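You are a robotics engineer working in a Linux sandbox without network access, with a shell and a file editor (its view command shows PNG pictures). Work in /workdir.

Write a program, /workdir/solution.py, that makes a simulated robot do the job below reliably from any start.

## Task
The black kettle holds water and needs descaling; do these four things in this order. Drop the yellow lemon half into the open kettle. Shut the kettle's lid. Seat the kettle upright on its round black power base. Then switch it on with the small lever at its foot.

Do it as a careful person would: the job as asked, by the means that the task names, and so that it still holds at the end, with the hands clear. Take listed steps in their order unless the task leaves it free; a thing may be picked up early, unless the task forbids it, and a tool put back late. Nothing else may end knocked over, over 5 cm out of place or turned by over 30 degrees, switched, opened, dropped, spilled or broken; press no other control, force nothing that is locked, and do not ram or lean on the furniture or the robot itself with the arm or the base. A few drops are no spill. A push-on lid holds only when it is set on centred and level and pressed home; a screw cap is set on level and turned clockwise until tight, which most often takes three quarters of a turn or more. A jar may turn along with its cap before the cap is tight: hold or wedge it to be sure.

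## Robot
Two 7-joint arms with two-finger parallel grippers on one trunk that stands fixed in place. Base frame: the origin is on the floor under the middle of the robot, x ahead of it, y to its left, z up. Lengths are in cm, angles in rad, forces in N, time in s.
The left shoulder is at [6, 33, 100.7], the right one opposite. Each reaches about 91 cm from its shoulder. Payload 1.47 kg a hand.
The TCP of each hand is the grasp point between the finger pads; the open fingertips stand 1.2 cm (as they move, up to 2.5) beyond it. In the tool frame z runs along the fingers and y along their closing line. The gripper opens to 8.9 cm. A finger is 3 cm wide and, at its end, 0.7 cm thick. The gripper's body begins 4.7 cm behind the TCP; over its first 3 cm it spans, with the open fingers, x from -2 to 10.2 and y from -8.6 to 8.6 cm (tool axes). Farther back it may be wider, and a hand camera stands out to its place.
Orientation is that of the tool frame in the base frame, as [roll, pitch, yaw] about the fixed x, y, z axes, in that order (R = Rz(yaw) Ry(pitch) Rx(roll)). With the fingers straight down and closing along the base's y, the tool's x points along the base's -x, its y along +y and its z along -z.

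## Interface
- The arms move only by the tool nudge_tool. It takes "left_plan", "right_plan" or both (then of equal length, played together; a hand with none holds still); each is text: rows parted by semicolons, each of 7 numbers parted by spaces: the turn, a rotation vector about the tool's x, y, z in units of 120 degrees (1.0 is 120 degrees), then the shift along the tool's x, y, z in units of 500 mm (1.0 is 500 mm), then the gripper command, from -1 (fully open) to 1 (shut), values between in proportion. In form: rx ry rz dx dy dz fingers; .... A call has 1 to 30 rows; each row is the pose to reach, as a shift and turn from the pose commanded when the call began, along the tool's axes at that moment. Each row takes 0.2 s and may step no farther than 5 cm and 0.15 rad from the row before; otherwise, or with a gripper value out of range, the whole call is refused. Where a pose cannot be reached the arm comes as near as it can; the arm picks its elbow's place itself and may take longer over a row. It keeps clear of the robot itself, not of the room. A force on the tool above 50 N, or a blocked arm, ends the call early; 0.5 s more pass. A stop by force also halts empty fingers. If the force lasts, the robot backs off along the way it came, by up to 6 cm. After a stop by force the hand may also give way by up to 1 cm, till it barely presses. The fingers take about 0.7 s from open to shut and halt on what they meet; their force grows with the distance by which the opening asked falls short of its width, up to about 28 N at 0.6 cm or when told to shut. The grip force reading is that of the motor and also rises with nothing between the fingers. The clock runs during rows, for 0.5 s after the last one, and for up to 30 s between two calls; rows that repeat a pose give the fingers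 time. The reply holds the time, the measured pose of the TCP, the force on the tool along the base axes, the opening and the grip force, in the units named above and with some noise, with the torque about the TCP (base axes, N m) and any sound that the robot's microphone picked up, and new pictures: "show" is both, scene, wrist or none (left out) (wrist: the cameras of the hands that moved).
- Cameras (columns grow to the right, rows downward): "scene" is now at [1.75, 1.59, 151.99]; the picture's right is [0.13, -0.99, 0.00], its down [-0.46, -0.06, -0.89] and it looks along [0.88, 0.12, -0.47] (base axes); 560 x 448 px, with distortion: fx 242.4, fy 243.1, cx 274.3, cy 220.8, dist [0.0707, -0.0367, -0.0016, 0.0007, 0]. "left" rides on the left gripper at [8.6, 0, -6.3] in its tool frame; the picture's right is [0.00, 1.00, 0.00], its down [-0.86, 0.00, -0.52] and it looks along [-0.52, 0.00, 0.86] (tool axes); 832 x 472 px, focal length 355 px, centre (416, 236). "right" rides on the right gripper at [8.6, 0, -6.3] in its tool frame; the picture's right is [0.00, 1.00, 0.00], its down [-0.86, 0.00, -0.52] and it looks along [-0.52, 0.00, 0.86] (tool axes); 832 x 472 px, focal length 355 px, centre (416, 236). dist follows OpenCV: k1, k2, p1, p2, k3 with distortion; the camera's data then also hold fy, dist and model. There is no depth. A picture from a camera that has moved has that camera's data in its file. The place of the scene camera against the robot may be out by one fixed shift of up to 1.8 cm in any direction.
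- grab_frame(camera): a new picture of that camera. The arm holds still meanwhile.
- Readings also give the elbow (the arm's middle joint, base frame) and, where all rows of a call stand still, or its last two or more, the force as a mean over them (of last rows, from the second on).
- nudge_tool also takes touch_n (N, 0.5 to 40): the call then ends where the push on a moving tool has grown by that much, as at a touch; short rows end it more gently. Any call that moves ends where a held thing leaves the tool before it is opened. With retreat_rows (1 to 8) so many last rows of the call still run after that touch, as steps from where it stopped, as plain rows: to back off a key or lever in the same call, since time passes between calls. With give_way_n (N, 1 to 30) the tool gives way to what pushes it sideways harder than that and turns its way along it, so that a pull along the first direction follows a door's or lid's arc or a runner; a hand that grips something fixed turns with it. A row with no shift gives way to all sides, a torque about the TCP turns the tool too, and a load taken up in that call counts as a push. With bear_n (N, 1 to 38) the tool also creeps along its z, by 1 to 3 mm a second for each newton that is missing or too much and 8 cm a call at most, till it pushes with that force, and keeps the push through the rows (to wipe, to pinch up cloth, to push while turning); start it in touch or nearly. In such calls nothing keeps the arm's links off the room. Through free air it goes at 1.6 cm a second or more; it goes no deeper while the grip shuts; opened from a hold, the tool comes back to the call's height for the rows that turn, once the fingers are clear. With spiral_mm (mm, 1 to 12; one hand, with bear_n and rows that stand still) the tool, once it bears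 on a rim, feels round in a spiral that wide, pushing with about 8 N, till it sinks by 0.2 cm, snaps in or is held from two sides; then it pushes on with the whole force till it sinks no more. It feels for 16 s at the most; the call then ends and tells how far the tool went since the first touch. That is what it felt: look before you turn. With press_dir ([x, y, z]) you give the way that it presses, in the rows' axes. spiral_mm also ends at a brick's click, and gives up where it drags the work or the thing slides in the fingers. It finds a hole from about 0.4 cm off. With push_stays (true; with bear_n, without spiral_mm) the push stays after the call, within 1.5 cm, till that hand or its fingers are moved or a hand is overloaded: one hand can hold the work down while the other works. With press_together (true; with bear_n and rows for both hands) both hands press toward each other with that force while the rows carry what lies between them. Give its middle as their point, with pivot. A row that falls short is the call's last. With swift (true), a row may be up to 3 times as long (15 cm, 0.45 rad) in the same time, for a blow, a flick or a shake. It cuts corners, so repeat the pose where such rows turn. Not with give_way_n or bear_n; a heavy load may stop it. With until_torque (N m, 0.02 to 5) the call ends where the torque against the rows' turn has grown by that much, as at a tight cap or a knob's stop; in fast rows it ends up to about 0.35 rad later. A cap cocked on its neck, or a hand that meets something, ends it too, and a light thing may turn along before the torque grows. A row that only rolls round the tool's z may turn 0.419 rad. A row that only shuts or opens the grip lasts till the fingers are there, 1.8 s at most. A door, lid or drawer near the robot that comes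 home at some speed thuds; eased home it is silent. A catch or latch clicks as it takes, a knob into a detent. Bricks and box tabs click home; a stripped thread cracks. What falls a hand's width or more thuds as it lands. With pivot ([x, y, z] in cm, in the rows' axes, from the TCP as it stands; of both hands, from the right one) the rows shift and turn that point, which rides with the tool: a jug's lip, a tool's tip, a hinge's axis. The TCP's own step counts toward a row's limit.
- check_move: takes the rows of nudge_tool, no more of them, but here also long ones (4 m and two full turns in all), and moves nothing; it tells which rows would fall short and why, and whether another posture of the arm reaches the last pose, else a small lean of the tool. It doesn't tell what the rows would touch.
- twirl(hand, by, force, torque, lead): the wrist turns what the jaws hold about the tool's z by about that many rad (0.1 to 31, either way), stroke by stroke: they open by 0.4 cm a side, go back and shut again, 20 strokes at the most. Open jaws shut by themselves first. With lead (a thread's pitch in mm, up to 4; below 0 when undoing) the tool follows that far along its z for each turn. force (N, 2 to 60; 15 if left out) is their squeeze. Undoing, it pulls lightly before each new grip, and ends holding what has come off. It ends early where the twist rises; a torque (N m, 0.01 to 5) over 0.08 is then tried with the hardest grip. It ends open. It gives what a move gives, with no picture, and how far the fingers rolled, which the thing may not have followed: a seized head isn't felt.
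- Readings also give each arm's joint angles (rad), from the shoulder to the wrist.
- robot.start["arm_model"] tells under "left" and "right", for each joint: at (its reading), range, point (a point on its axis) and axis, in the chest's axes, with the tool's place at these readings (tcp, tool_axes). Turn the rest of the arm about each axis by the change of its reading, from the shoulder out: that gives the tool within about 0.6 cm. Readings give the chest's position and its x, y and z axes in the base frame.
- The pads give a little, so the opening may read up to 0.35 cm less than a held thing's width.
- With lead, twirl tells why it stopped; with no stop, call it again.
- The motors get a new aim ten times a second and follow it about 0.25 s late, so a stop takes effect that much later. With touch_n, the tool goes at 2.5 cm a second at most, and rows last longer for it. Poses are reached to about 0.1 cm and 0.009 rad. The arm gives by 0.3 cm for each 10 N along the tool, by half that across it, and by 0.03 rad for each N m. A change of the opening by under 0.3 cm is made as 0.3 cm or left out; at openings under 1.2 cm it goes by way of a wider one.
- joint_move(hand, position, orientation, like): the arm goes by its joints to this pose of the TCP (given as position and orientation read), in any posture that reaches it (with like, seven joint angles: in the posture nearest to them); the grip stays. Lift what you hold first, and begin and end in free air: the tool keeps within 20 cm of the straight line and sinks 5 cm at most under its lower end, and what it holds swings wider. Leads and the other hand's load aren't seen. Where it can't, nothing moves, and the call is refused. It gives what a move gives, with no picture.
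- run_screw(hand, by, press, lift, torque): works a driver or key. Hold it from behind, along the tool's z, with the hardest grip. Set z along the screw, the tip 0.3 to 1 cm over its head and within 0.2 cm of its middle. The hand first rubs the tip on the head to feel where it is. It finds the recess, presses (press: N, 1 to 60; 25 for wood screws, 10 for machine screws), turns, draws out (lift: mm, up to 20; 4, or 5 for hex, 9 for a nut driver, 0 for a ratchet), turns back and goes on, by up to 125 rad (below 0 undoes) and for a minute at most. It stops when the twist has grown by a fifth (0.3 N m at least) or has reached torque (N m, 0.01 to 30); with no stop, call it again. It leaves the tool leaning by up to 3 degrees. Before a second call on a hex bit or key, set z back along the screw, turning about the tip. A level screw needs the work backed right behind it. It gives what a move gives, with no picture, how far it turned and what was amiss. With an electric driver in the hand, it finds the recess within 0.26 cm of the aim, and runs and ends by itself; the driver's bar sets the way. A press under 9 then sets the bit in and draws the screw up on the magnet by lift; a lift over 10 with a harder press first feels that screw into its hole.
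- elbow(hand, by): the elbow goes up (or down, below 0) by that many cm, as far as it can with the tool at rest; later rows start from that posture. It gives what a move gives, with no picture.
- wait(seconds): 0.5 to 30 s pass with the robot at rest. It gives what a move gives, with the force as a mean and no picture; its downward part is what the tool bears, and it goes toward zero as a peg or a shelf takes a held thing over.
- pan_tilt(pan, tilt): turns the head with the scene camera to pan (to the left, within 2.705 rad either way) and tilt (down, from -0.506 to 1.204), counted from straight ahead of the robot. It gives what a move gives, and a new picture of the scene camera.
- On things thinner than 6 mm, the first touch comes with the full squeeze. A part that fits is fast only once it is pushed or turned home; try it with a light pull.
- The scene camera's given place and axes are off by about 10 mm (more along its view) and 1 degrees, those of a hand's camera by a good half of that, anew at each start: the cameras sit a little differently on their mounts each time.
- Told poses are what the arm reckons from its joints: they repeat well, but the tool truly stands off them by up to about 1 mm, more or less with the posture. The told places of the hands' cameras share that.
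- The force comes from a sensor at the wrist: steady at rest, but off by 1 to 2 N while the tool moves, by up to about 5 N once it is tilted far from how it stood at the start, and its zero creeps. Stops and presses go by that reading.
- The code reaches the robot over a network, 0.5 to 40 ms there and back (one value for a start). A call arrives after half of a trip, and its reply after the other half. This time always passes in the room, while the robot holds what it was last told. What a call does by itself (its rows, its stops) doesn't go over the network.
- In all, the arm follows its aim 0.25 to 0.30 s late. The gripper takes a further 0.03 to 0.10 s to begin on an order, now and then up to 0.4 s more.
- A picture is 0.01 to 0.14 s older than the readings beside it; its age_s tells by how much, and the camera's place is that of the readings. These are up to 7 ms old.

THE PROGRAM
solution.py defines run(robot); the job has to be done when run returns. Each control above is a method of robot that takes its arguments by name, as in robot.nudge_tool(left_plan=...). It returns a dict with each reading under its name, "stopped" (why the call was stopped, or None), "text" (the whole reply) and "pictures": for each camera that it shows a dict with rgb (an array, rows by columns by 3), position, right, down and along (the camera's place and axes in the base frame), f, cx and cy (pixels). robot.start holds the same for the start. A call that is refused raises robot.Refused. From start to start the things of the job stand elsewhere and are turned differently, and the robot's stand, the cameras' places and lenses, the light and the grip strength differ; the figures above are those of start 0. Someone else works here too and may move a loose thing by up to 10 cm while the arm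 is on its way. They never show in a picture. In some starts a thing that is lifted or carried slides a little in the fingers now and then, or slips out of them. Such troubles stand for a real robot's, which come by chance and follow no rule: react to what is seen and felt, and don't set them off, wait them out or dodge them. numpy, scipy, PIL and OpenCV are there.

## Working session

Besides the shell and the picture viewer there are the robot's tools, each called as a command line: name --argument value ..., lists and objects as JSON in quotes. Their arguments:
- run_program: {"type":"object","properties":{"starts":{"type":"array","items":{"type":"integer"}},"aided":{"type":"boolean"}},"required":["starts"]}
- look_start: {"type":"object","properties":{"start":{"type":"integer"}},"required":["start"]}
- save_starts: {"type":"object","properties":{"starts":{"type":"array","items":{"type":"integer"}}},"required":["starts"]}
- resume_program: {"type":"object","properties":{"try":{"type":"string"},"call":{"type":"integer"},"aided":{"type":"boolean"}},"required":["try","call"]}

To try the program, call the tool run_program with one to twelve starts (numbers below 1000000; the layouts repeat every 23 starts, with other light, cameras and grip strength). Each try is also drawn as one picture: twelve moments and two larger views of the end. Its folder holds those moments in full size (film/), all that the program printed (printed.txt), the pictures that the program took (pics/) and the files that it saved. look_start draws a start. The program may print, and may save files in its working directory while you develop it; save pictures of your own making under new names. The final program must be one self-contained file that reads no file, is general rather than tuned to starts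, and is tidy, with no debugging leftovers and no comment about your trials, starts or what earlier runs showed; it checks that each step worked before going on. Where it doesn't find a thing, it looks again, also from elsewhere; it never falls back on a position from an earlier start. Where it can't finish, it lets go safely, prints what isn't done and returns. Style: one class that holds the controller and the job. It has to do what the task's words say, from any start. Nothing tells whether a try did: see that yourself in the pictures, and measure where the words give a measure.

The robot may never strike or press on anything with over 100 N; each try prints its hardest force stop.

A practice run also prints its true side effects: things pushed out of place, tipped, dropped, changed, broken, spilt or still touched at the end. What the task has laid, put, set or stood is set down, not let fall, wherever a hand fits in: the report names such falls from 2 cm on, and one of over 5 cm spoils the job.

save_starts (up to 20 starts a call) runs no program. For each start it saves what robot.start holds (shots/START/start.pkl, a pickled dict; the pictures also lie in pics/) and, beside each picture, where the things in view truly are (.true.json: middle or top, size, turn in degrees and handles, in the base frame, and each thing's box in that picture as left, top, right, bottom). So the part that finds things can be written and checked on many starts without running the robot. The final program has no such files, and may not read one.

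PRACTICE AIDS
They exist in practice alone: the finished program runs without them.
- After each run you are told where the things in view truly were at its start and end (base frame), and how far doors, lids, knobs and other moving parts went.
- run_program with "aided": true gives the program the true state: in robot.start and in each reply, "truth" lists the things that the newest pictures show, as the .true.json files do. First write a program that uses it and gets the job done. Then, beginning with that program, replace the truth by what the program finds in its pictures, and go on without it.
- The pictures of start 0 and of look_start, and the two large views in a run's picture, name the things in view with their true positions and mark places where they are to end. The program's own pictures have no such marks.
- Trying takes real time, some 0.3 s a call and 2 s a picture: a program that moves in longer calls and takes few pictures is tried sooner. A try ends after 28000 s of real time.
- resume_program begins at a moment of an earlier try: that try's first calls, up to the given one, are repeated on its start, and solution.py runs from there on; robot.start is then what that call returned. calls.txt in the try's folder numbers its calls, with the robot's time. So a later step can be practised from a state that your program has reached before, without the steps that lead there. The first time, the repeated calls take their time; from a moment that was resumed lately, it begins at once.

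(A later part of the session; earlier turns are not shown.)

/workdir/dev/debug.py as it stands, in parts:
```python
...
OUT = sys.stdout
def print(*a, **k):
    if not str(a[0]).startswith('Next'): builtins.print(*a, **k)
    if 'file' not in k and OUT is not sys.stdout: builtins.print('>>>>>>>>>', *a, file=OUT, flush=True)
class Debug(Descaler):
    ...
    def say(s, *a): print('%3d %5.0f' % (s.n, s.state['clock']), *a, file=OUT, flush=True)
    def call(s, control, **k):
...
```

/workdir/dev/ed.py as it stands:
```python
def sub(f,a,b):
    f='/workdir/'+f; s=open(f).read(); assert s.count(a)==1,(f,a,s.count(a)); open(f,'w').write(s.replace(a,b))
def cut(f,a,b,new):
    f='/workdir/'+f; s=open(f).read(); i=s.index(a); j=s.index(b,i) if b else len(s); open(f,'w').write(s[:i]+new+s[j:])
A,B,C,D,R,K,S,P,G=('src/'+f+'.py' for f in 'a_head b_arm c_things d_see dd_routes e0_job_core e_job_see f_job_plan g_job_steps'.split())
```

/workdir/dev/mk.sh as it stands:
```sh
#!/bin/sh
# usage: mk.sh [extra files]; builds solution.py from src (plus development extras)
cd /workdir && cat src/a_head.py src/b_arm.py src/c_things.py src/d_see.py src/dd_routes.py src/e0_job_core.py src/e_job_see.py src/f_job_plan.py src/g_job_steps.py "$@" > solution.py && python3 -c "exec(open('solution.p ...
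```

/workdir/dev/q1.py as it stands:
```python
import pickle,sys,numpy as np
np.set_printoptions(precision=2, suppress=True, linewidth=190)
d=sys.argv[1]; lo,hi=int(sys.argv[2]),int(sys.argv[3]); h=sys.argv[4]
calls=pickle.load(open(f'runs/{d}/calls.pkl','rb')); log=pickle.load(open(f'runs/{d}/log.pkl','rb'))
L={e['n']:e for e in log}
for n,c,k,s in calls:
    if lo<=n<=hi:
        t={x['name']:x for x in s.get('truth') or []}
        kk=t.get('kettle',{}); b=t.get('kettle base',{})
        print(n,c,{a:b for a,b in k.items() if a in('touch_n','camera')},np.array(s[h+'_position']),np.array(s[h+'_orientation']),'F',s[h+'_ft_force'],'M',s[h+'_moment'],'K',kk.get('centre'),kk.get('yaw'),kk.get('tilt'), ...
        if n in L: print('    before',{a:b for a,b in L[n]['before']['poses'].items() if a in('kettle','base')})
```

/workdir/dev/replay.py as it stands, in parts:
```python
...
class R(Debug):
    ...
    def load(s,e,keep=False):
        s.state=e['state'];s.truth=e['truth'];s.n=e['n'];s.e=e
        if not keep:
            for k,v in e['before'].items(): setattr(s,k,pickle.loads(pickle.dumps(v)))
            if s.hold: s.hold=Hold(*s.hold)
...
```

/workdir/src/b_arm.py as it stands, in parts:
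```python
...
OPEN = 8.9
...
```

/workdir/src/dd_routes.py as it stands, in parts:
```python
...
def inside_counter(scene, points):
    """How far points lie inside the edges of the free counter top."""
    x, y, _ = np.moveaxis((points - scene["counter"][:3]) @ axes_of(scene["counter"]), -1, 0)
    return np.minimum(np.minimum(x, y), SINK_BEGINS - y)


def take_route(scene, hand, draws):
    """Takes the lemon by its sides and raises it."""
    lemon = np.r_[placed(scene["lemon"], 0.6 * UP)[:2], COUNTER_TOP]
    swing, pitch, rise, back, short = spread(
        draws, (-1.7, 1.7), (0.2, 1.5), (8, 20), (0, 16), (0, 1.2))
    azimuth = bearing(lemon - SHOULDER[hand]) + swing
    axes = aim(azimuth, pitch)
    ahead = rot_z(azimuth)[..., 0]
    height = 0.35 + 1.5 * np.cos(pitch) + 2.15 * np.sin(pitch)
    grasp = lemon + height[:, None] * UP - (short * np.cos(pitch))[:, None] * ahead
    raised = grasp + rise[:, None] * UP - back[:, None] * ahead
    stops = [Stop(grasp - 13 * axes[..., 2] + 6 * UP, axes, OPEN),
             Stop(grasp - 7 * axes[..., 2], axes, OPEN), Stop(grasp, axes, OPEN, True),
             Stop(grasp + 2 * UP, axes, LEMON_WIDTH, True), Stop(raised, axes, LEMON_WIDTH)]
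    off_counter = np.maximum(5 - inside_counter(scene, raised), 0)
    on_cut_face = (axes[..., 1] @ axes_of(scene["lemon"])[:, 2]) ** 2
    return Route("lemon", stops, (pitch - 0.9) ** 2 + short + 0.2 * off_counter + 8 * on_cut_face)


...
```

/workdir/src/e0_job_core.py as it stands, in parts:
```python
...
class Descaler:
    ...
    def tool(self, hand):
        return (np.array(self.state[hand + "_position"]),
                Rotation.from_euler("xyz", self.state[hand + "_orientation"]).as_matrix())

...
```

run_program --starts '[0,1,2,4,5]' --aided true

```text
start 0: the program ran to its end; ended at 242 s after 178 calls; force stops 0; side effects: lemon half is still touched; picture: runs/025_start0/film.png
truly, at the start (base frame, cm): lemon half middle [60.2, 29.9, 93.0], turned -132.0 degrees; kettle middle [72.2, -10.4, 100.8], turned -179.0 degrees; kettle lid middle [70.0, -10.5, 116.6], turned to 81.8 degrees (shut 0.0, open 82.0); kettle base top [84.7, 5.9, 92.7], turned -82.0 degrees; kettle switch middle [69.5, -0.8, 93.2], turned to 0.0 degrees (shut 0.0, open 14.0)
truly, at the end (base frame, cm): lemon half middle [60.5, 20.4, 107.3], turned -158.0 degrees; kettle middle [72.2, -10.4, 100.8], turned -179.0 degrees; kettle lid middle [70.0, -10.5, 116.6], turned to 81.8 degrees (shut 0.0, open 82.0); kettle base top [84.7, 5.9, 92.7], turned -82.0 degrees; kettle switch middle [69.5, -0.8, 93.2], turned to 0.0 degrees (shut 0.0, open 14.0); sponge middle [59.8, 43.0, 92.6]; kettle base middle [84.7, 5.9, 92.1], turned 8.0 degrees; top sink unit drawer middle [72.5, 12.1, 78.7], slid to 0.0 (shut 0.0, open 47.5); used highball glass middle [85.0, 40.0, 98.5], turned 180.0 degrees; kettle base cord middle [97.6, 8.7, 95.7]; washing-up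 liquid middle [97.8, 40.0, 102.2], turned -90.0 degrees
truly, parts that move: kettle lid turns from 0 (shut) to 82 (open) degrees: 81.8 at the start, 81.8 to 81.8 on the way, 81.8 at the end; kettle switch turns from 0 (shut) to 14 (open) degrees: 0 at the start, 0 to 0 on the way, 0 at the end; top sink unit drawer slides from 0 (shut) to 475 (open) mm: 0 at the start, 0 to 0 on the way, 0 at the end; second sink unit drawer slides from 0 (shut) to 475 (open) mm: 0 at the start, 0 to 0 on the way, 0 at the end

start 1: the program ran to its end; ended at 244 s after 186 calls; force stops 0; side effects: lemon half is still touched; picture: runs/025_start1/film.png
truly, at the start (base frame, cm): lemon half middle [88.7, 30.8, 93.0], turned -8.0 degrees; kettle middle [49.2, 14.5, 100.8], turned -116.0 degrees; kettle lid middle [48.3, 12.5, 116.6], turned to 81.8 degrees (shut 0.0, open 82.0); kettle base top [79.3, -13.0, 92.7], turned -170.0 degrees; kettle switch middle [39.4, 16.6, 93.2], turned to 0.0 degrees (shut 0.0, open 14.0)
truly, at the end (base frame, cm): lemon half middle [76.9, 35.4, 102.2], turned -30.0 degrees; kettle middle [49.2, 14.5, 100.8], turned -116.0 degrees; kettle lid middle [48.3, 12.5, 116.6], turned to 81.8 degrees (shut 0.0, open 82.0); kettle base top [79.3, -13.0, 92.7], turned -170.0 degrees; kettle switch middle [39.4, 16.6, 93.2], turned to 0.0 degrees (shut 0.0, open 14.0); sponge middle [76.2, 40.8, 92.6]; used highball glass middle [91.9, 21.2, 98.5], turned 135.0 degrees; washing-up liquid middle [101.0, 12.2, 102.2], turned -135.0 degrees; top sink unit drawer middle [63.4, 10.4, 78.7], slid to 0.0 (shut 0.0, open 47.5); kettle base plug middle [80.2, -24.0, 108.0], turned -135.0 degrees
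truly, parts that move: kettle lid turns from 0 (shut) to 82 (open) degrees: 81.8 at the start, 81.8 to 81.8 on the way, 81.8 at the end; kettle switch turns from 0 (shut) to 14 (open) degrees: 0 at the start, 0 to 0 on the way, 0 at the end; top sink unit drawer slides from 0 (shut) to 475 (open) mm: 0 at the start, 0 to 0 on the way, 0 at the end; tap lever turns from 0 (shut) to 40 (open) degrees: -0 at the start, -0 to -0 on the way, -0 at the end; second sink unit drawer slides from 0 (shut) to 475 (open) mm: 0 at the start, 0 to 0 on the way, 0 at the end

start 2: the program ran to its end; ended at 633 s after 654 calls; force stops 0; side effects: lemon half on the floor; picture: runs/025_start2/film.png
truly, at the start (base frame, cm): lemon half middle [57.4, 25.4, 93.0], turned 171.0 degrees; kettle middle [58.5, 7.2, 100.8], turned -94.0 degrees; kettle lid middle [58.4, 5.1, 116.6], turned to 81.8 degrees (shut 0.0, open 82.0); kettle base top [79.2, -0.8, 92.7], turned 92.0 degrees; kettle switch middle [48.7, 5.6, 93.2], turned to 0.0 degrees (shut 0.0, open 14.0)
truly, at the end (base frame, cm): kettle middle [58.5, 7.2, 100.8], turned -94.0 degrees; kettle lid middle [58.4, 5.1, 116.6], turned to 81.8 degrees (shut 0.0, open 82.0); kettle base top [79.2, -0.8, 92.7], turned 92.0 degrees; kettle switch middle [48.7, 5.6, 93.2], turned to 0.0 degrees (shut 0.0, open 14.0); sponge middle [59.8, 43.0, 92.6]
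truly, parts that move: kettle lid turns from 0 (shut) to 82 (open) degrees: 81.8 at the start, 81.8 to 81.8 on the way, 81.8 at the end; kettle switch turns from 0 (shut) to 14 (open) degrees: 0 at the start, 0 to 0 on the way, 0 at the end; top sink unit drawer slides from 0 (shut) to 475 (open) mm: 0 at the start, 0 to 0 on the way, 0 at the end; second sink unit drawer slides from 0 (shut) to 475 (open) mm: 0 at the start, 0 to 0 on the way, 0 at the end
Setback: the lemon is not to be seen.
Setback: the lemon is not to be seen.
Setback: the lemon is not to be seen.
Setback: the lemon is not to be seen.
Setback: the lemon is not to be seen.
Setback: the lemon is not to be seen.
Setback: the lemon is not to be seen.
Setback: the lemon is not to be seen.
Setback: the lemon is not to be seen.
Setback: the lemon is not to be seen.
Setback: the lemon is not to be seen.
Setback: the lemon is not to be seen.
Setback: the lemon is not to be seen.
Setback: the lemon is not to be seen.
Setback: the lemon is not to be seen.
Setback: the lemon is not to be seen.
Setback: the lemon is not to be seen.
Setback: the lemon is not to be seen.
Not done: drop the lemon into the kettle; shut the lid; seat the kettle on its base; switch the kettle on

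start 4: the program ran to its end; ended at 210 s after 159 calls; force stops 0; side effects: lemon half is still touched; picture: runs/025_start4/film.png
truly, at the start (base frame, cm): lemon half middle [73.2, 9.8, 93.0], turned 54.0 degrees; kettle middle [64.0, -13.4, 100.8], turned -130.0 degrees; kettle lid middle [62.6, -15.1, 116.6], turned to 81.8 degrees (shut 0.0, open 82.0); kettle base top [94.5, 19.7, 92.7], turned -174.0 degrees; kettle switch middle [55.0, -9.1, 93.2], turned to 0.0 degrees (shut 0.0, open 14.0)
truly, at the end (base frame, cm): lemon half middle [62.9, 21.8, 103.6], turned 171.0 degrees; kettle middle [64.0, -13.4, 100.8], turned -130.0 degrees; kettle lid middle [62.6, -15.1, 116.6], turned to 81.8 degrees (shut 0.0, open 82.0); kettle base top [94.5, 19.7, 92.7], turned -174.0 degrees; kettle switch middle [55.0, -9.1, 93.2], turned to 0.0 degrees (shut 0.0, open 14.0); sponge middle [59.8, 38.0, 92.6]; used highball glass middle [85.0, 35.0, 98.5], turned 180.0 degrees; top sink unit drawer middle [72.5, 7.1, 78.7], slid to 0.0 (shut 0.0, open 47.5); kettle base middle [94.5, 19.7, 92.1], turned -84.0 degrees; washing-up liquid middle [97.8, 35.0, 102.2], turned -90.0 degrees; second sink unit drawer middle [72.5, 7.1, 64.1], slid to 0.0 (shut 0.0, open 47.5)
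truly, parts that move: kettle lid turns from 0 (shut) to 82 (open) degrees: 81.8 at the start, 81.8 to 81.8 on the way, 81.8 at the end; kettle switch turns from 0 (shut) to 14 (open) degrees: 0 at the start, 0 to 0 on the way, 0 at the end; top sink unit drawer slides from 0 (shut) to 475 (open) mm: 0 at the start, 0 to 0 on the way, 0 at the end; second sink unit drawer slides from 0 (shut) to 475 (open) mm: 0 at the start, 0 to 0 on the way, 0 at the end; third sink unit drawer slides from 0 (shut) to 475 (open) mm: 0 at the start, 0 to 0 on the way, 0 at the end

start 5: the program ran to its end; ended at 684 s after 652 calls; force stops 0; side effects: lemon half on the floor; picture: runs/025_start5/film.png
truly, at the start (base frame, cm): lemon half middle [71.3, 42.4, 93.0], turned -127.0 degrees; kettle middle [57.7, -12.1, 100.8], turned 89.0 degrees; kettle lid middle [57.7, -9.9, 116.6], turned to 81.8 degrees (shut 0.0, open 82.0); kettle base top [84.7, 0.9, 92.7], turned -101.0 degrees; kettle switch middle [67.4, -9.9, 93.2], turned to 0.0 degrees (shut 0.0, open 14.0)
truly, at the end (base frame, cm): lemon half middle [41.4, -20.5, 1.8], turned 91.0 degrees; kettle middle [57.7, -12.1, 100.8], turned 89.0 degrees; kettle lid middle [57.7, -9.9, 116.6], turned to 81.8 degrees (shut 0.0, open 82.0); kettle base top [84.8, 0.9, 92.7], turned -102.0 degrees; kettle switch middle [67.4, -9.9, 93.2], turned to 0.0 degrees (shut 0.0, open 14.0); sponge middle [59.8, 38.0, 92.6]
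truly, parts that move: kettle lid turns from 0 (shut) to 82 (open) degrees: 81.8 at the start, 81.8 to 81.8 on the way, 81.8 at the end; kettle switch turns from 0 (shut) to 14 (open) degrees: 0 at the start, 0 to 0 on the way, 0 at the end; top sink unit drawer slides from 0 (shut) to 475 (open) mm: 0 at the start, 0 to 0 on the way, 0 at the end; tap lever turns from 0 (shut) to 40 (open) degrees: -0 at the start, -0 to -0 on the way, -0 at the end; second sink unit drawer slides from 0 (shut) to 475 (open) mm: 0 at the start, 0 to 0 on the way, 0 at the end; third sink unit drawer slides from 0 (shut) to 475 (open) mm: 0 at the start, 0 to 0 on the way, 0 at the end
Setback: the right arm falls short.
Setback: the lemon is not to be seen.
Setback: the lemon is not to be seen.
Setback: the lemon is not to be seen.
Setback: the lemon is not to be seen.
Setback: the lemon is not to be seen.
Setback: the lemon is not to be seen.
Setback: the lemon is not to be seen.
Setback: the lemon is not to be seen.
Setback: the lemon is not to be seen.
Setback: the lemon is not to be seen.
Setback: the lemon is not to be seen.
Setback: the lemon is not to be seen.
Setback: the lemon is not to be seen.
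Setback: the lemon is not to be seen.
Setback: the lemon is not to be seen.
Setback: the lemon is not to be seen.
Not done: drop the lemon into the kettle; shut the lid; seat the kettle on its base; switch the kettle on
```

```bash
cd /workdir && for s in 0 1 2 4 5; do echo "== $s"; grep -v "lid \|Next\|not to be" runs/025_start$s/trace.txt | sed 's/ K[0-9/]*([^)]*)//g; s/ B[0-9/]*([^)]*)//g' | grep -v "look *$" | cut -c1-120 | head -48; done; python3 - <<'E'
import pickle
for s in (0,1,2,4,5):
    last=None
    for e in pickle.load(open(f'/workdir/runs/025_start{s}/log.pkl','rb')):
        t=e['truth'].get('lemon half')
        if t and t['centre']!=last: print(s,e['n'],t['centre'],t.get('tilt'),e['state']['left_position'],e['state']['right_position']); last=t['centre']
E
```

```text
== 0
 12    13 look  C56[ 48.26 -20.63  90.99   0.01] C56/56[ 48.26 -20.63  90.99   0.01]
 12    13 == approach take_route right 1.5 [0.52 0.31 0.65 0.23 0.   0.61]
 18    25 look  L81T0/0(0.1 0.0)
 22    27 look  L77T0/0(0.2 0.1)
 24    34 grip 4.8 5.2 [-0.2, -0.6, 1.4] [0.02, 0.0, -0.02]
 27    39 #### held 5.2
 37    50 == approach take_route left 0.1 [0.28 0.53 0.87 0.26 0.   0.52]
 43    58 look  L85T0/0(-0.1 0.1)
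 47    60 look  L84T0/0(-0.1 0.0)
 49    66 grip 4.8 5.36 [-0.2, 0.6, 0.5] [-0.01, -0.03, -0.01]
 52    72 #### held 5.36
 53    73 heard: thud
 60    80 == approach take_route right 1.5 [0.49 0.3  0.08 0.83 0.   0.02]
 67    90 look  L74T0/0(0.1 0.0)
 71    93 look  L72T0/0(0.2 0.1)
 73    99 grip 4.8 5.2 [-0.2, 0.1, -0.2] [0.07, -0.02, -0.03]
 76   106 #### held 5.2
 86   118 == approach take_route right 2.0 [0.51 0.28 0.14 0.59 0.04 0.99]
 93   125 look  L81T0/0(0.1 0.1)
 97   128 look  L76T0/0(0.2 0.0)
100   136 grip 4.8 5.36 [0.0, 0.0, -0.1] [0.08, 0.01, -0.02]
103   140 #### held 5.36
113   152 == approach take_route right 2.1 [0.53 0.29 0.95 0.56 0.01 0.94]
120   162 look  L82T0/0(0.2 -0.0)
124   164 look  L77T0/0(0.2 -0.0)
126   171 grip 4.8 5.2 [0.1, 0.2, 1.7] [0.05, 0.01, 0.01]
129   176 #### held 5.2
139   188 == approach take_route right 2.2 [0.52 0.28 0.57 0.56 0.   0.86]
145   196 look  L77T0/0(0.2 -0.1)
149   198 look  L76T0/0(0.2 -0.0)
151   205 grip 4.8 5.25 [0.3, 0.4, 2.1] [0.01, -0.03, 0.01]
154   210 #### held 5.25
164   222 == approach take_route right 1.1 [0.58 0.32 0.51 0.29 0.   0.8 ]
170   230 look  L80T0/0(0.2 0.1)
174   233 look  L75T0/0(0.2 0.1)
176   239 grip 4.8 5.2 [0.0, -0.2, 0.2] [0.09, 0.04, 0.04]
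178   242 end cpu 37
== 1
 12    12 look  C56[23.05  5.13 91.   -0.78] C56/56[23.05  5.11 91.   -0.78]
 12    12 == approach take_route left 1.8 [0.39 0.29 0.5  0.46 0.   0.9 ]
 17    20 look  L82T0/0(0.1 0.3)
 21    22 look  L77T0/0(-0.0 0.2)
 24    29 grip 4.8 5.35 [-0.2, 0.2, 2.0] [-0.05, 0.05, -0.04]
 27    34 #### held 5.35
 28    36 heard: thud
 35    42 == approach take_route left 2.7 [0.61 0.43 0.88 0.91 0.   0.24]
 42    50 look  L68/67T125/134(-0.1 0.1)
 46    53 look  L59/44T128/134(-0.1 0.2)
 48    58 grip 4.8 5.25 [0.1, 0.1, -0.4] [0.02, 0.0, 0.0]
 51    64 #### held 5.25
 52    66 heard: thud
 63    77 == approach take_route left 1.4 [0.21 0.3  0.07 0.25 0.01 0.72]
 70    85 look  L63/60T131/134(0.2 0.0)
 74    89 look  L63/57T136/134(0.1 0.2)
 76    95 grip 4.8 5.21 [-0.9, 0.5, 0.6] [0.0, -0.07, 0.05]
 79    99 #### held 5.21
 80   101 heard: thud
 89   111 == approach take_route left 4.7 [0.75 0.79 0.78 0.51 0.36 0.06]
 98   122 look  L65/67T127/134(-0.1 0.0)
102   125 look  L61/60T128/134(-0.2 0.1)
104   132 grip 4.8 5.35 [-0.3, -0.1, -0.3] [0.02, -0.05, -0.01]
107   136 #### held 5.35
108   138 heard: thud
119   151 == approach take_route left 1.2 [0.19 0.28 0.02 0.38 0.   0.24]
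126   160 look  L79T0/0(0.1 0.1)
130   163 look  L74T0/0(0.1 0.2)
132   169 grip 4.8 5.21 [-0.7, 0.2, 0.7] [0.04, -0.06, 0.06]
135   173 #### held 5.21
145   185 == approach take_route left 0.6 [0.21 0.35 0.52 0.92 0.   0.35]
152   196 look  L81T0/0(0.0 0.1)
156   199 look  L73T0/0(0.0 0.2)
158   205 grip 4.8 5.39 [-0.5, 0.2, 0.4] [0.02, -0.07, 0.04]
161   210 #### held 5.35
171   222 == approach take_route left 7.0 [0.21 0.42 0.12 0.29 0.   0.47]
178   231 look  L62/60T126/134(-0.4 0.3)
182   234 look  L54/52T132/134(-0.3 0.3)
184   241 grip 4.8 5.35 [-1.0, 0.0, 0.6] [0.04, -0.11, 0.08]
186   244 end cpu 32
== 2
 12    13 look  C55[ 47.42 -20.    90.99  -0.  ] C55/55[ 47.59 -20.19  90.99   0.01]
 12    13 == approach take_route left 0.1 [0.28 0.51 0.38 0.   0.   0.  ]
 17    21 look  L80T0/0(-0.0 0.1)
 21    24 look  L75T0/0(-0.0 0.1)
 23    30 grip 4.8 5.28 [-0.3, 0.1, 0.0] [-0.03, -0.04, 0.08]
 26    34 #### held 5.28
 27    36 heard: thud
 34    42 == approach take_route left 0.8 [0.89 0.74 0.38 0.17 0.   1.  ]
 43    53 look  L62/64T123/134(0.2 -0.1)
 47    56 look  L54/62T126/134(-0.3 0.2)
 50    64 grip 4.8 5.4 [-0.1, 0.0, 0.2] [0.02, -0.05, -0.04]
 53    68 #### held 5.4
 54    70 heard: thud, thud, thud
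 55    73 heard: thud
 69    84 look  LMISS
 77    93 look  LMISS
 85   101 look  LMISS
 93   110 look  LMISS
101   113 look  LMISS
111   123 look  LMISS
119   132 look  LMISS
127   141 look  LMISS
135   144 look  LMISS
143   154 look  LMISS
151   163 look  LMISS
160   173 look  LMISS
168   177 look  LMISS
178   188 look  LMISS
186   198 look  LMISS
194   208 look  LMISS
202   211 look  LMISS
212   223 look  LMISS
220   231 look  LMISS
228   241 look  LMISS
236   244 look  LMISS
245   254 look  LMISS
253   263 look  LMISS
261   272 look  LMISS
269   276 look  LMISS
278   286 look  LMISS
286   293 look  LMISS
294   301 look  LMISS
302   305 look  LMISS
310   312 look  LMISS
318   321 look  LMISS
326   330 look  LMISS
334   333 look  LMISS
342   342 look  LMISS
== 4
 12    12 look  C57/12[ 48.   -25.34  90.99   0.  ] C60/60[ 48.07 -25.36  90.99   0.  ]
 12    12 == approach take_route left 0.4 [0.37 0.49 0.74 0.55 0.   0.6 ]
 17    20 look  L81T0/0(0.0 0.0)
 21    24 look  L80T0/0(0.0 -0.0)
 23    30 grip 4.8 5.36 [-0.2, -0.2, 2.1] [-0.1, 0.0, 0.05]
 26    35 #### held 5.24
 34    43 == approach take_route left 0.1 [0.3  0.53 0.8  0.85 0.   1.  ]
 39    50 look  L84T0/0(0.1 0.1)
 43    52 look  L85T0/0(0.1 0.0)
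 45    59 grip 4.8 5.44 [0.0, 0.2, -0.2] [-0.11, 0.0, 0.03]
 48    65 #### held 5.4
 56    73 == approach take_route left 0.1 [0.29 0.53 0.81 0.37 0.   0.23]
 61    79 look  L84T0/0(0.0 0.1)
 65    83 look  L83T0/0(0.0 0.0)
 67    90 grip 4.8 5.44 [0.2, 0.4, -0.2] [-0.11, 0.02, -0.01]
 70    96 #### held 5.44
 71    97 heard: thud
 78   104 == approach take_route left 0.2 [0.26 0.54 0.15 0.28 0.   0.27]
 83   110 look  L83T0/0(0.0 0.1)
 87   113 look  L84T0/0(0.0 0.0)
 89   120 grip 4.8 5.44 [0.3, 0.4, -0.5] [-0.16, 0.01, -0.01]
 92   125 #### held 5.44
 93   126 heard: thud
100   133 == approach take_route left 0.2 [0.29 0.53 0.26 0.16 0.   0.44]
105   139 look  L84T0/0(0.0 0.1)
109   142 look  L85T0/0(-0.0 0.1)
112   150 grip 4.8 5.44 [0.1, 0.3, -0.1] [-0.13, 0.04, -0.02]
115   155 #### held 5.44
116   156 heard: thud
123   162 == approach take_route left 0.1 [0.25 0.53 0.51 0.46 0.   0.56]
128   169 look  L84T0/0(-0.0 0.1)
132   172 look  L84T0/0(-0.0 0.0)
134   179 grip 4.8 5.32 [-0.1, 0.5, -0.2] [-0.14, 0.01, 0.01]
137   184 #### held 5.32
145   192 == approach take_route left 0.2 [0.43 0.55 0.21 0.33 0.   0.33]
150   197 look  L83T0/0(-0.0 0.0)
154   200 look  L84T0/0(-0.1 -0.0)
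157   207 grip 4.8 5.44 [0.0, 0.3, -0.1] [-0.09, 0.04, -0.01]
159   210 end cpu 36
== 5
 15    16 look  C54[ 47.67 -25.22  90.99   0.01] C54/54[ 47.63 -25.15  90.99   0.  ]
 15    16 == approach take_route left 0.3 [0.47 0.54 0.37 0.44 0.   0.24]
 22    26 look  L82T0/0(-0.1 -0.1)
 26    28 look  L82T0/0(-0.0 -0.0)
 28    34 grip 4.8 5.45 [0.8, -0.9, 0.4] [0.15, 0.07, 0.08]
 31    40 #### held 5.45
 42    52 == approach take_route right 1.2 [0.54 0.31 0.6  0.74 0.   0.19]
 49    61 look  L80T0/0(-0.0 0.1)
 53    65 look  L76T0/0(0.1 0.1)
 55    71 grip 4.8 5.31 [-0.3, 0.2, -0.1] [0.0, 0.01, -0.05]
 58    76 #### held 5.31
 68    88 == approach take_route right 5.7 [0.25 0.2  0.21 0.6  0.14 0.89]
 77   102 look  L41/64T136/134(0.7 -0.2)
 81   105 look  L53/54T133/134(0.3 -0.2)
 84   113 grip 4.8 5.24 [0.0, -0.4, 0.1] [-0.01, 0.07, 0.0]
>>>>>>>>> Setback: the right arm falls short.
106   138 #### held 5.24
107   140 heard: thud, thud
118   148 look  LMISS
128   158 look  LMISS
136   166 look  LMISS
144   175 look  LMISS
152   180 look  LMISS
162   192 look  LMISS
170   200 look  LMISS
178   211 look  LMISS
186   215 look  LMISS
195   226 look  LMISS
203   234 look  LMISS
211   243 look  LMISS
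219   247 look  LMISS
229   257 look  LMISS
237   266 look  LMISS
246   277 look  LMISS
254   281 look  LMISS
263   292 look  LMISS
271   301 look  LMISS
281   311 look  LMISS
289   315 look  LMISS
299   327 look  LMISS
307   336 look  LMISS
316   345 look  LMISS
324   349 look  LMISS
333   358 look  LMISS
341   368 look  LMISS
350   379 look  LMISS
358   383 look  LMISS
368   396 look  LMISS
0 12 [60.2, 29.9, 93.0] 0 [43.59, 36.96, 129.87] [43.58, -36.96, 129.86]
0 37 [64.5, 30.9, 93.0] 0 [43.57, 36.91, 129.86] [43.6, -36.97, 129.86]
0 60 [68.5, 21.5, 93.0] 0 [43.62, 36.96, 129.87] [43.65, -36.92, 129.88]
0 86 [67.0, 26.4, 93.0] 0 [43.58, 36.98, 129.87] [43.61, -37.0, 129.83]
0 113 [67.4, 26.5, 93.0] 0 [43.59, 36.95, 129.87] [43.65, -36.9, 129.85]
0 139 [69.6, 24.4, 93.0] 0 [43.6, 36.98, 129.88] [43.58, -36.87, 129.91]
0 164 [62.4, 24.4, 93.0] 0 [43.61, 36.98, 129.89] [43.62, -36.95, 129.85]
1 12 [88.7, 30.8, 93.0] 0 [43.6, 36.95, 129.88] [43.66, -36.86, 129.92]
1 35 [87.2, 45.3, 92.8] 134 [43.58, 36.97, 129.84] [43.62, -36.83, 129.89]
1 63 [74.8, 13.9, 92.8] 134 [43.58, 36.95, 129.89] [43.64, -36.84, 129.87]
1 89 [71.7, 17.0, 92.8] 134 [43.69, 36.92, 129.84] [43.65, -36.84, 129.88]
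1 119 [72.4, 9.4, 93.0] 0 [43.62, 36.99, 129.83] [43.64, -36.84, 129.88]
1 145 [71.2, 14.0, 93.0] 0 [43.61, 37.03, 129.82] [43.64, -36.86, 129.89]
1 171 [79.4, 31.4, 92.8] 134 [43.64, 36.92, 129.86] [43.64, -36.85, 129.89]
2 12 [57.4, 25.4, 93.0] 0 [43.62, 36.98, 129.91] [43.68, -36.92, 129.84]
2 34 [52.7, 32.5, 92.8] 134 [43.55, 36.97, 129.92] [43.65, -36.89, 129.89]
2 65 [-45.5, 145.7, 1.8] 134 [43.62, 36.94, 129.92] [43.62, -36.86, 129.88]
4 12 [73.2, 9.8, 93.0] 0 [43.59, 36.95, 129.89] [43.6, -36.99, 129.84]
4 34 [64.9, 25.5, 93.0] 0 [43.6, 36.95, 129.91] [43.58, -36.94, 129.85]
4 56 [62.3, 22.0, 93.0] 0 [43.68, 36.95, 129.82] [43.58, -36.97, 129.86]
4 78 [67.1, 17.6, 93.0] 0 [43.62, 36.97, 129.89] [43.59, -36.98, 129.9]
4 100 [69.7, 24.2, 93.0] 0 [43.62, 36.96, 129.94] [43.62, -36.96, 129.9]
4 123 [61.7, 22.6, 93.0] 0 [43.6, 36.98, 129.84] [43.6, -36.95, 129.85]
4 145 [67.8, 19.6, 93.0] 0 [43.63, 36.95, 129.91] [43.62, -36.95, 129.88]
5 15 [71.3, 42.4, 93.0] 0 [43.58, 36.99, 129.87] [43.59, -36.98, 129.89]
5 42 [64.7, 23.7, 93.0] 0 [43.6, 36.94, 129.84] [43.58, -36.94, 129.86]
5 68 [74.4, 7.8, 92.8] 134 [43.58, 36.97, 129.87] [43.68, -36.93, 129.82]
5 105 [42.7, -37.1, 128.7] 151 [43.6, 36.96, 129.88] [43.57, -36.93, 129.83]
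5 114 [41.4, -20.5, 1.8] 134 [43.6, 36.96, 129.88] [43.58, -37.03, 129.89]
```

```bash
cd /workdir && python3 dev/q1.py 025_start5 82 97 right | cut -c1-110; python3 dev/q1.py 025_start2 50 56 left | cut -c1-110;
```

```text
82 nudge_tool {} [69.38  8.93 96.69] [ 3.14 -1.11 -0.33] F [0.4, -0.3, -0.5] M [-0.01, 0.02, 0.02] K [57.7, -1
83 nudge_tool {'touch_n': 6} [75.32  6.96 93.65] [ 3.14 -1.11 -0.33] F [0.4, -0.1, 0.0] M [-0.01, 0.07, 0.01] 
84 nudge_tool {} [75.31  6.95 93.68] [ 3.14 -1.11 -0.33] F [0.0, -0.4, 0.1] M [-0.01, 0.07, 0.0] K [57.7, -12.
85 nudge_tool {} [75.38  6.91 95.65] [-3.14 -1.12 -0.33] F [0.1, -0.1, -0.9] M [-0.03, 0.02, 0.0] K [57.7, -12
86 nudge_tool {} [ 66.31  10.   104.12] [ 3.14 -1.11 -0.33] F [0.1, -0.5, -0.8] M [0.0, 0.03, 0.06] K [57.7, -
87 nudge_tool {} [ 67.08  18.82 101.26] [-2.49 -0.99 -1.07] F [0.4, -0.2, -0.7] M [-0.01, 0.06, 0.02] K [57.7,
88 nudge_tool {} [ 67.07  18.94 101.25] [-2.49 -0.98 -1.07] F [0.1, 0.1, -0.8] M [-0.03, 0.03, -0.01] K [57.7,
89 nudge_tool {} [ 66.96  19.06 101.1 ] [-2.48 -0.97 -1.08] F [0.4, -0.2, -0.6] M [-0.01, 0.07, 0.01] K [57.7,
90 nudge_tool {} [ 66.91  19.17 100.92] [-2.48 -0.97 -1.09] F [0.3, -0.3, -0.3] M [0.01, 0.1, 0.03] K [57.7, -
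91 nudge_tool {} [ 66.9   19.15 100.9 ] [-2.46 -0.96 -1.1 ] F [0.5, 0.3, -0.5] M [-0.04, 0.08, -0.05] K [57.7,
92 nudge_tool {} [ 66.88  19.26 100.86] [-2.46 -0.96 -1.1 ] F [0.5, 0.3, -0.6] M [-0.05, 0.07, -0.05] K [57.7,
93 nudge_tool {} [ 66.88  19.27 100.73] [-2.46 -0.96 -1.1 ] F [0.2, -0.1, -1.0] M [-0.02, 0.02, 0.01] K [57.7,
94 nudge_tool {} [ 66.84  19.38 100.74] [-2.46 -0.96 -1.1 ] F [0.6, 0.0, -0.9] M [-0.04, 0.04, -0.02] K [57.7,
95 joint_move {} [ 72.08  10.61 107.42] [-2.75 -0.61 -0.71] F [0.3, 0.0, -0.7] M [-0.02, 0.04, 0.0] K [57.7, -
96 joint_move {} [ 71.42   5.58 119.15] [-2.58 -0.43 -0.46] F [0.0, 0.2, -1.5] M [0.01, -0.05, -0.01] K [57.7,
97 joint_move {} [ 65.4    2.18 134.01] [-2.29 -0.57 -0.25] F [0.1, -0.4, -0.8] M [0.07, 0.0, 0.03] K [57.7, -
50 nudge_tool {} [53.3  33.53 93.93] [ 3.13 -0.41  1.33] F [-0.1, 0.0, 0.2] M [0.02, -0.05, -0.04] K [58.5, 7.
51 nudge_tool {} [53.27 33.51 95.91] [-3.14 -0.41  1.32] F [0.2, 0.3, -0.8] M [0.01, 0.01, -0.01] K [58.5, 7.2
52 nudge_tool {} [ 52.51  30.89 106.45] [-3.14 -0.42  1.32] F [0.3, 0.3, -0.9] M [0.01, 0.02, -0.03] K [58.5, 
53 nudge_tool {} [ 52.55  30.92 106.48] [-2.94 -0.37  0.82] F [0.1, 0.4, -0.7] M [-0.01, 0.0, -0.02] K [58.5, 
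54 nudge_tool {} [ 52.55  30.92 106.48] [-2.94 -0.37  0.82] F [0.0, 0.2, -0.2] M [0.01, -0.02, -0.03] K [58.5,
55 wait {} [ 52.55  30.92 106.48] [-2.94 -0.37  0.82] F [0.1, 0.4, -0.1] M [-0.02, 0.0, -0.03] K [58.5, 7.2, 1
56 joint_move {} [ 51.58  38.01 104.06] [-3.09 -0.01  0.76] F [-0.1, -0.1, -0.1] M [0.02, -0.03, -0.01] K [58.
```

```bash
cd /workdir && python3 - <<'E'
exec(open('dev/ed.py').read())
sub(R,"np.maximum(5 - inside_counter(scene, raised), 0)","np.maximum(12 - inside_counter(scene, raised), 0)")
sub(R,"short + 0.2 * off_counter + 8","short + 0.1 * off_counter + 8")
E
cat > dev/faults.py <<'E'


# development only: provoke the recovery paths by letting the kettle slide in mid move
class Faulty(Debug):
    count = 0
    def rows(s, hand, turns, shifts, **options):
        if s.hold and s.lid == 'shut' and len(turns) > 5 and np.linalg.norm(shifts[-1]) > 6 and np.linalg.norm((s.poses['kettle'][:3] + s.tool(hand)[1] @ shifts[-1] - s.poses['base'][:3])[:2]) < 11:
            s.count += 1
            if s.count == 1:
                fingers = np.ones(len(turns)); k = s.luck.integers(2, max(3, len(turns) * 2 // 3)); n = s.luck.integers(3, 6)
                fingers[k:min(k + n, len(turns) - 1)] = 1 - 2 * s.luck.uniform(5.5, 6.8) / OPEN
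                s.say('#### fault', fingers)
                table = np.c_[turns / (2 * np.pi / 3), shifts / 50, fingers]
                text = "; ".join(" ".join(f"{value:.5f}" for value in row) for row in table)
                return s.call("nudge_tool", **{hand + "_plan": text}, **options)["stopped"]
        return super().rows(hand, turns, shifts, **options)
    def retire(s): raise SystemExit
    def survey(s, *names):
        missing = super().survey(*names)
        if 'kettle' in missing: raise SystemExit
        return missing
def run(robot):
    global OUT; OUT = open('trace.txt', 'w')
    job = Faulty(robot); job.luck = np.random.default_rng(int(1000 * abs(robot.start['left_position'][2])))
    try: job.run()
    except SystemExit: pass
E
dev/mk.sh dev/debug.py dev/faults.py
```

```text
1547 solution.py
```

run_program --starts '[47,71,46,50,54,55,75,76]' --aided true

```text
start 47: the program ran to its end; ended at 187 s after 167 calls; force stops 0; side effects: none; picture: runs/026_start47/film.png
truly, at the start (base frame, cm): lemon half middle [88.7, 30.8, 93.0], turned -8.0 degrees; kettle middle [49.2, 14.5, 100.8], turned -116.0 degrees; kettle lid middle [48.3, 12.5, 116.6], turned to 81.8 degrees (shut 0.0, open 82.0); kettle base top [79.3, -13.0, 92.7], turned -170.0 degrees; kettle switch middle [39.4, 16.6, 93.2], turned to 0.0 degrees (shut 0.0, open 14.0)
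truly, at the end (base frame, cm): kettle middle [67.4, -6.6, 102.4], turned -89.0 degrees; kettle lid middle [65.7, -2.8, 112.0], turned to -0.0 degrees (shut 0.0, open 82.0); kettle base top [79.4, -13.0, 92.7], turned -170.0 degrees; kettle switch middle [59.2, -10.2, 93.6], turned to -0.0 degrees (shut 0.0, open 14.0); kettle base plug middle [80.2, -24.0, 108.0], turned -135.0 degrees
truly, parts that move: kettle lid turns from 0 (shut) to 82 (open) degrees: 81.8 at the start, -0 to 81.9 on the way, -0 at the end; kettle switch turns from 0 (shut) to 14 (open) degrees: 0 at the start, 0 to 0 on the way, -0 at the end; top sink unit drawer slides from 0 (shut) to 475 (open) mm: 0 at the start, 0 to 0 on the way, 0 at the end; tap lever turns from 0 (shut) to 40 (open) degrees: -0 at the start, -0 to -0 on the way, -0 at the end; second sink unit drawer slides from 0 (shut) to 475 (open) mm: 0 at the start, 0 to 0 on the way, 0 at the end
Setback: stopped in row 7 (right hand): the force on the tool changed by as much as was asked; the commanded pose now lies on the row's line, as far along as the tool got.

start 71: the program ran to its end; ended at 266 s after 231 calls; force stops 0; side effects: none; picture: runs/026_start71/film.png
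truly, at the start (base frame, cm): lemon half middle [57.4, 25.4, 93.0], turned 171.0 degrees; kettle middle [58.5, 7.2, 100.8], turned -94.0 degrees; kettle lid middle [58.4, 5.1, 116.6], turned to 81.8 degrees (shut 0.0, open 82.0); kettle base top [79.2, -0.8, 92.7], turned 92.0 degrees; kettle switch middle [48.7, 5.6, 93.2], turned to 0.0 degrees (shut 0.0, open 14.0)
truly, at the end (base frame, cm): kettle middle [78.9, -3.9, 102.4], turned -93.0 degrees; kettle lid middle [79.1, -1.1, 112.5], turned to -0.0 degrees (shut 0.0, open 82.0); kettle switch middle [69.3, -5.8, 93.9], turned to 14.0 degrees (shut 0.0, open 14.0); sponge middle [59.8, 43.0, 92.6]
truly, parts that move: kettle lid turns from 0 (shut) to 82 (open) degrees: 81.8 at the start, -0 to 81.8 on the way, -0 at the end; kettle switch turns from 0 (shut) to 14 (open) degrees: 0 at the start, 0 to 14 on the way, 14 at the end; top sink unit drawer slides from 0 (shut) to 475 (open) mm: 0 at the start, 0 to 0 on the way, 0 at the end; second sink unit drawer slides from 0 (shut) to 475 (open) mm: 0 at the start, 0 to 0 on the way, 0 at the end
Setback: stopped in row 4 (right hand): the force on the tool changed by as much as was asked; the commanded pose now lies on the row's line, as far along as the tool got.
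Done.

start 46: the program ran to its end; ended at 246 s after 210 calls; force stops 0; side effects: none; picture: runs/026_start46/film.png
truly, at the start (base frame, cm): lemon half middle [60.2, 29.9, 93.0], turned -132.0 degrees; kettle middle [72.2, -10.4, 100.8], turned -179.0 degrees; kettle lid middle [70.0, -10.5, 116.6], turned to 81.8 degrees (shut 0.0, open 82.0); kettle base top [84.7, 5.9, 92.7], turned -82.0 degrees; kettle switch middle [69.5, -0.8, 93.2], turned to 0.0 degrees (shut 0.0, open 14.0)
truly, at the end (base frame, cm): kettle middle [82.4, 5.0, 102.4], turned -157.0 degrees; kettle lid middle [85.0, 6.1, 112.5], turned to -0.0 degrees (shut 0.0, open 82.0); kettle switch middle [76.5, 12.9, 93.8], turned to 14.0 degrees (shut 0.0, open 14.0); sponge middle [59.8, 43.0, 92.6]
truly, parts that move: kettle lid turns from 0 (shut) to 82 (open) degrees: 81.8 at the start, -0 to 81.8 on the way, -0 at the end; kettle switch turns from 0 (shut) to 14 (open) degrees: 0 at the start, 0 to 14 on the way, 14 at the end; top sink unit drawer slides from 0 (shut) to 475 (open) mm: 0 at the start, 0 to 0 on the way, 0 at the end; second sink unit drawer slides from 0 (shut) to 475 (open) mm: 0 at the start, 0 to 0 on the way, 0 at the end
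Setback: stopped in row 7 (left hand): the force on the tool changed by as much as was asked; the commanded pose now lies on the row's line, as far along as the tool got.
Done.

start 50: the program ran to its end; ended at 422 s after 313 calls; force stops 0; side effects: none; picture: runs/026_start50/film.png
truly, at the start (base frame, cm): lemon half middle [73.2, 9.8, 93.0], turned 54.0 degrees; kettle middle [64.0, -13.4, 100.8], turned -130.0 degrees; kettle lid middle [62.6, -15.1, 116.6], turned to 81.8 degrees (shut 0.0, open 82.0); kettle base top [94.5, 19.7, 92.7], turned -174.0 degrees; kettle switch middle [55.0, -9.1, 93.2], turned to 0.0 degrees (shut 0.0, open 14.0)
truly, at the end (base frame, cm): kettle middle [92.1, 17.6, 102.4], turned -140.0 degrees; kettle lid middle [94.3, 19.4, 112.5], turned to -0.0 degrees (shut 0.0, open 82.0); kettle switch middle [84.2, 23.4, 93.8], turned to 14.0 degrees (shut 0.0, open 14.0); sponge middle [59.8, 38.0, 92.6]
truly, parts that move: kettle lid turns from 0 (shut) to 82 (open) degrees: 81.8 at the start, -0 to 81.8 on the way, -0 at the end; kettle switch turns from 0 (shut) to 14 (open) degrees: 0 at the start, 0 to 14 on the way, 14 at the end; top sink unit drawer slides from 0 (shut) to 475 (open) mm: 0 at the start, 0 to 0 on the way, 0 at the end; second sink unit drawer slides from 0 (shut) to 475 (open) mm: 0 at the start, 0 to 0 on the way, 0 at the end; third sink unit drawer slides from 0 (shut) to 475 (open) mm: 0 at the start, 0 to 0 on the way, 0 at the end
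Setback: stopped in row 3 (left hand): the force on the tool changed by as much as was asked; the commanded pose now lies on the row's line, as far along as the tool got.
Setback: stopped in row 4 (left hand): the force on the tool changed by as much as was asked; the commanded pose now lies on the row's line, as far along as the tool got.
Done.

start 54: the program ran to its end; ended at 269 s after 240 calls; force stops 0; side effects: none; picture: runs/026_start54/film.png
truly, at the start (base frame, cm): lemon half middle [69.3, 29.3, 93.0], turned -55.0 degrees; kettle middle [60.4, -1.6, 100.8], turned -90.0 degrees; kettle lid middle [60.4, -3.7, 116.6], turned to 81.8 degrees (shut 0.0, open 82.0); kettle base top [89.6, -16.5, 92.7], turned -53.0 degrees; kettle switch middle [50.7, -4.0, 93.2], turned to 0.0 degrees (shut 0.0, open 14.0)
truly, at the end (base frame, cm): kettle middle [87.7, -19.6, 102.4], turned -120.0 degrees; kettle lid middle [89.1, -17.1, 112.5], turned to -0.0 degrees (shut 0.0, open 82.0); kettle switch middle [78.2, -16.9, 93.9], turned to 14.0 degrees (shut 0.0, open 14.0); sponge middle [59.8, 33.0, 92.6]
truly, parts that move: kettle lid turns from 0 (shut) to 82 (open) degrees: 81.8 at the start, -0 to 81.8 on the way, -0 at the end; kettle switch turns from 0 (shut) to 14 (open) degrees: 0 at the start, 0 to 14 on the way, 14 at the end; top sink unit drawer slides from 0 (shut) to 475 (open) mm: 0 at the start, 0 to 0 on the way, 0 at the end; second sink unit drawer slides from 0 (shut) to 475 (open) mm: 0 at the start, 0 to 0 on the way, 0 at the end
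Setback: stopped in row 7 (right hand): the force on the tool changed by as much as was asked; the commanded pose now lies on the row's line, as far along as the tool got.
Done.

start 55: the program ran to its end; ended at 666 s after 672 calls; force stops 0; side effects: lemon half on the floor; picture: runs/026_start55/film.png
truly, at the start (base frame, cm): lemon half middle [56.9, 17.2, 93.0], turned -55.0 degrees; kettle middle [78.9, -19.3, 100.8], turned -66.0 degrees; kettle lid middle [79.8, -21.3, 116.6], turned to 81.8 degrees (shut 0.0, open 82.0); kettle base top [86.2, 9.0, 92.7], turned 176.0 degrees; kettle switch middle [71.0, -25.4, 93.2], turned to 0.0 degrees (shut 0.0, open 14.0)
truly, at the end (base frame, cm): lemon half middle [0.9, -120.7, 2.0], turned -175.0 degrees; kettle middle [78.9, -19.3, 100.8], turned -66.0 degrees; kettle lid middle [79.8, -21.3, 116.6], turned to 81.8 degrees (shut 0.0, open 82.0); kettle base top [86.2, 9.0, 92.7], turned 176.0 degrees; kettle switch middle [71.0, -25.4, 93.2], turned to 0.0 degrees (shut 0.0, open 14.0); sponge middle [64.8, 33.0, 92.6]
truly, parts that move: kettle lid turns from 0 (shut) to 82 (open) degrees: 81.8 at the start, 81.8 to 81.8 on the way, 81.8 at the end; kettle switch turns from 0 (shut) to 14 (open) degrees: 0 at the start, 0 to 0 on the way, 0 at the end; top sink unit drawer slides from 0 (shut) to 475 (open) mm: 0 at the start, 0 to 0 on the way, 0 at the end; second sink unit drawer slides from 0 (shut) to 475 (open) mm: 0 at the start, 0 to 0 on the way, 0 at the end
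Setback: stopped (right hand): the held thing left the tool; the commanded pose is now the measured one.
Setback: the lemon is not to be seen.
Setback: the lemon is not to be seen.
Setback: the lemon is not to be seen.
Setback: the lemon is not to be seen.
Setback: the lemon is not to be seen.
Setback: the lemon is not to be seen.
Setback: the lemon is not to be seen.
Setback: the lemon is not to be seen.
Setback: the lemon is not to be seen.
Setback: the lemon is not to be seen.
Setback: the lemon is not to be seen.
Setback: the lemon is not to be seen.
Setback: the lemon is not to be seen.
Setback: the lemon is not to be seen.
Setback: the lemon is not to be seen.
Setback: the lemon is not to be seen.
Setback: the lemon is not to be seen.
Setback: the lemon is not to be seen.
Setback: the lemon is not to be seen.

start 75: the program ran to its end; ended at 334 s after 264 calls; force stops 0; side effects: none; picture: runs/026_start75/film.png
truly, at the start (base frame, cm): lemon half middle [58.8, 35.2, 93.0], turned 110.0 degrees; kettle middle [52.8, 8.5, 100.8], turned -5.0 degrees; kettle lid middle [55.0, 8.4, 116.6], turned to 81.8 degrees (shut 0.0, open 82.0); kettle base top [73.3, -16.6, 92.7], turned 98.0 degrees; kettle switch middle [54.3, -1.3, 93.2], turned to 0.0 degrees (shut 0.0, open 14.0)
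truly, at the end (base frame, cm): kettle middle [72.5, -19.6, 102.4], turned -110.0 degrees; kettle lid middle [73.5, -17.0, 112.5], turned to -0.0 degrees (shut 0.0, open 82.0); kettle switch middle [62.7, -18.5, 93.9], turned to 14.0 degrees (shut 0.0, open 14.0); kettle base plug middle [80.2, -24.0, 108.0], turned -135.0 degrees; kettle base cord middle [73.2, -29.4, 97.5]
truly, parts that move: kettle lid turns from 0 (shut) to 82 (open) degrees: 81.8 at the start, -0 to 81.8 on the way, -0 at the end; kettle switch turns from 0 (shut) to 14 (open) degrees: 0 at the start, 0 to 14 on the way, 14 at the end; top sink unit drawer slides from 0 (shut) to 475 (open) mm: 0 at the start, 0 to 0 on the way, 0 at the end; second sink unit drawer slides from 0 (shut) to 475 (open) mm: 0 at the start, 0 to 0 on the way, 0 at the end
Setback: stopped in row 6 (right hand): the force on the tool changed by as much as was asked; the commanded pose now lies on the row's line, as far along as the tool got.
Setback: stopped in row 6 (right hand): the force on the tool changed by as much as was asked; the commanded pose now lies on the row's line, as far along as the tool got.
Done.

start 76: the program ran to its end; ended at 346 s after 290 calls; force stops 0; side effects: none; picture: runs/026_start76/film.png
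truly, at the start (base frame, cm): lemon half middle [79.1, 23.7, 93.0], turned 87.0 degrees; kettle middle [80.9, -17.7, 100.8], turned 8.0 degrees; kettle lid middle [83.1, -17.3, 116.6], turned to 81.8 degrees (shut 0.0, open 82.0); kettle base top [70.1, 5.5, 92.7], turned 166.0 degrees; kettle switch middle [84.6, -26.9, 93.2], turned to 0.0 degrees (shut 0.0, open 14.0)
truly, at the end (base frame, cm): kettle middle [67.5, 7.5, 102.4], turned 133.0 degrees; kettle lid middle [69.4, 5.4, 112.5], turned to -0.0 degrees (shut 0.0, open 82.0); kettle switch middle [72.8, 15.8, 93.9], turned to 14.0 degrees (shut 0.0, open 14.0); sponge middle [59.8, 38.0, 92.6]
truly, parts that move: kettle lid turns from 0 (shut) to 82 (open) degrees: 81.8 at the start, -0 to 81.9 on the way, -0 at the end; kettle switch turns from 0 (shut) to 14 (open) degrees: 0 at the start, 0 to 14 on the way, 14 at the end; top sink unit drawer slides from 0 (shut) to 475 (open) mm: 0 at the start, 0 to 0 on the way, 0 at the end; second sink unit drawer slides from 0 (shut) to 475 (open) mm: 0 at the start, 0 to 0 on the way, 0 at the end
Setback: stopped in row 3 (left hand): the force on the tool changed by as much as was asked; the commanded pose now lies on the row's line, as far along as the tool got.
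Done.
```

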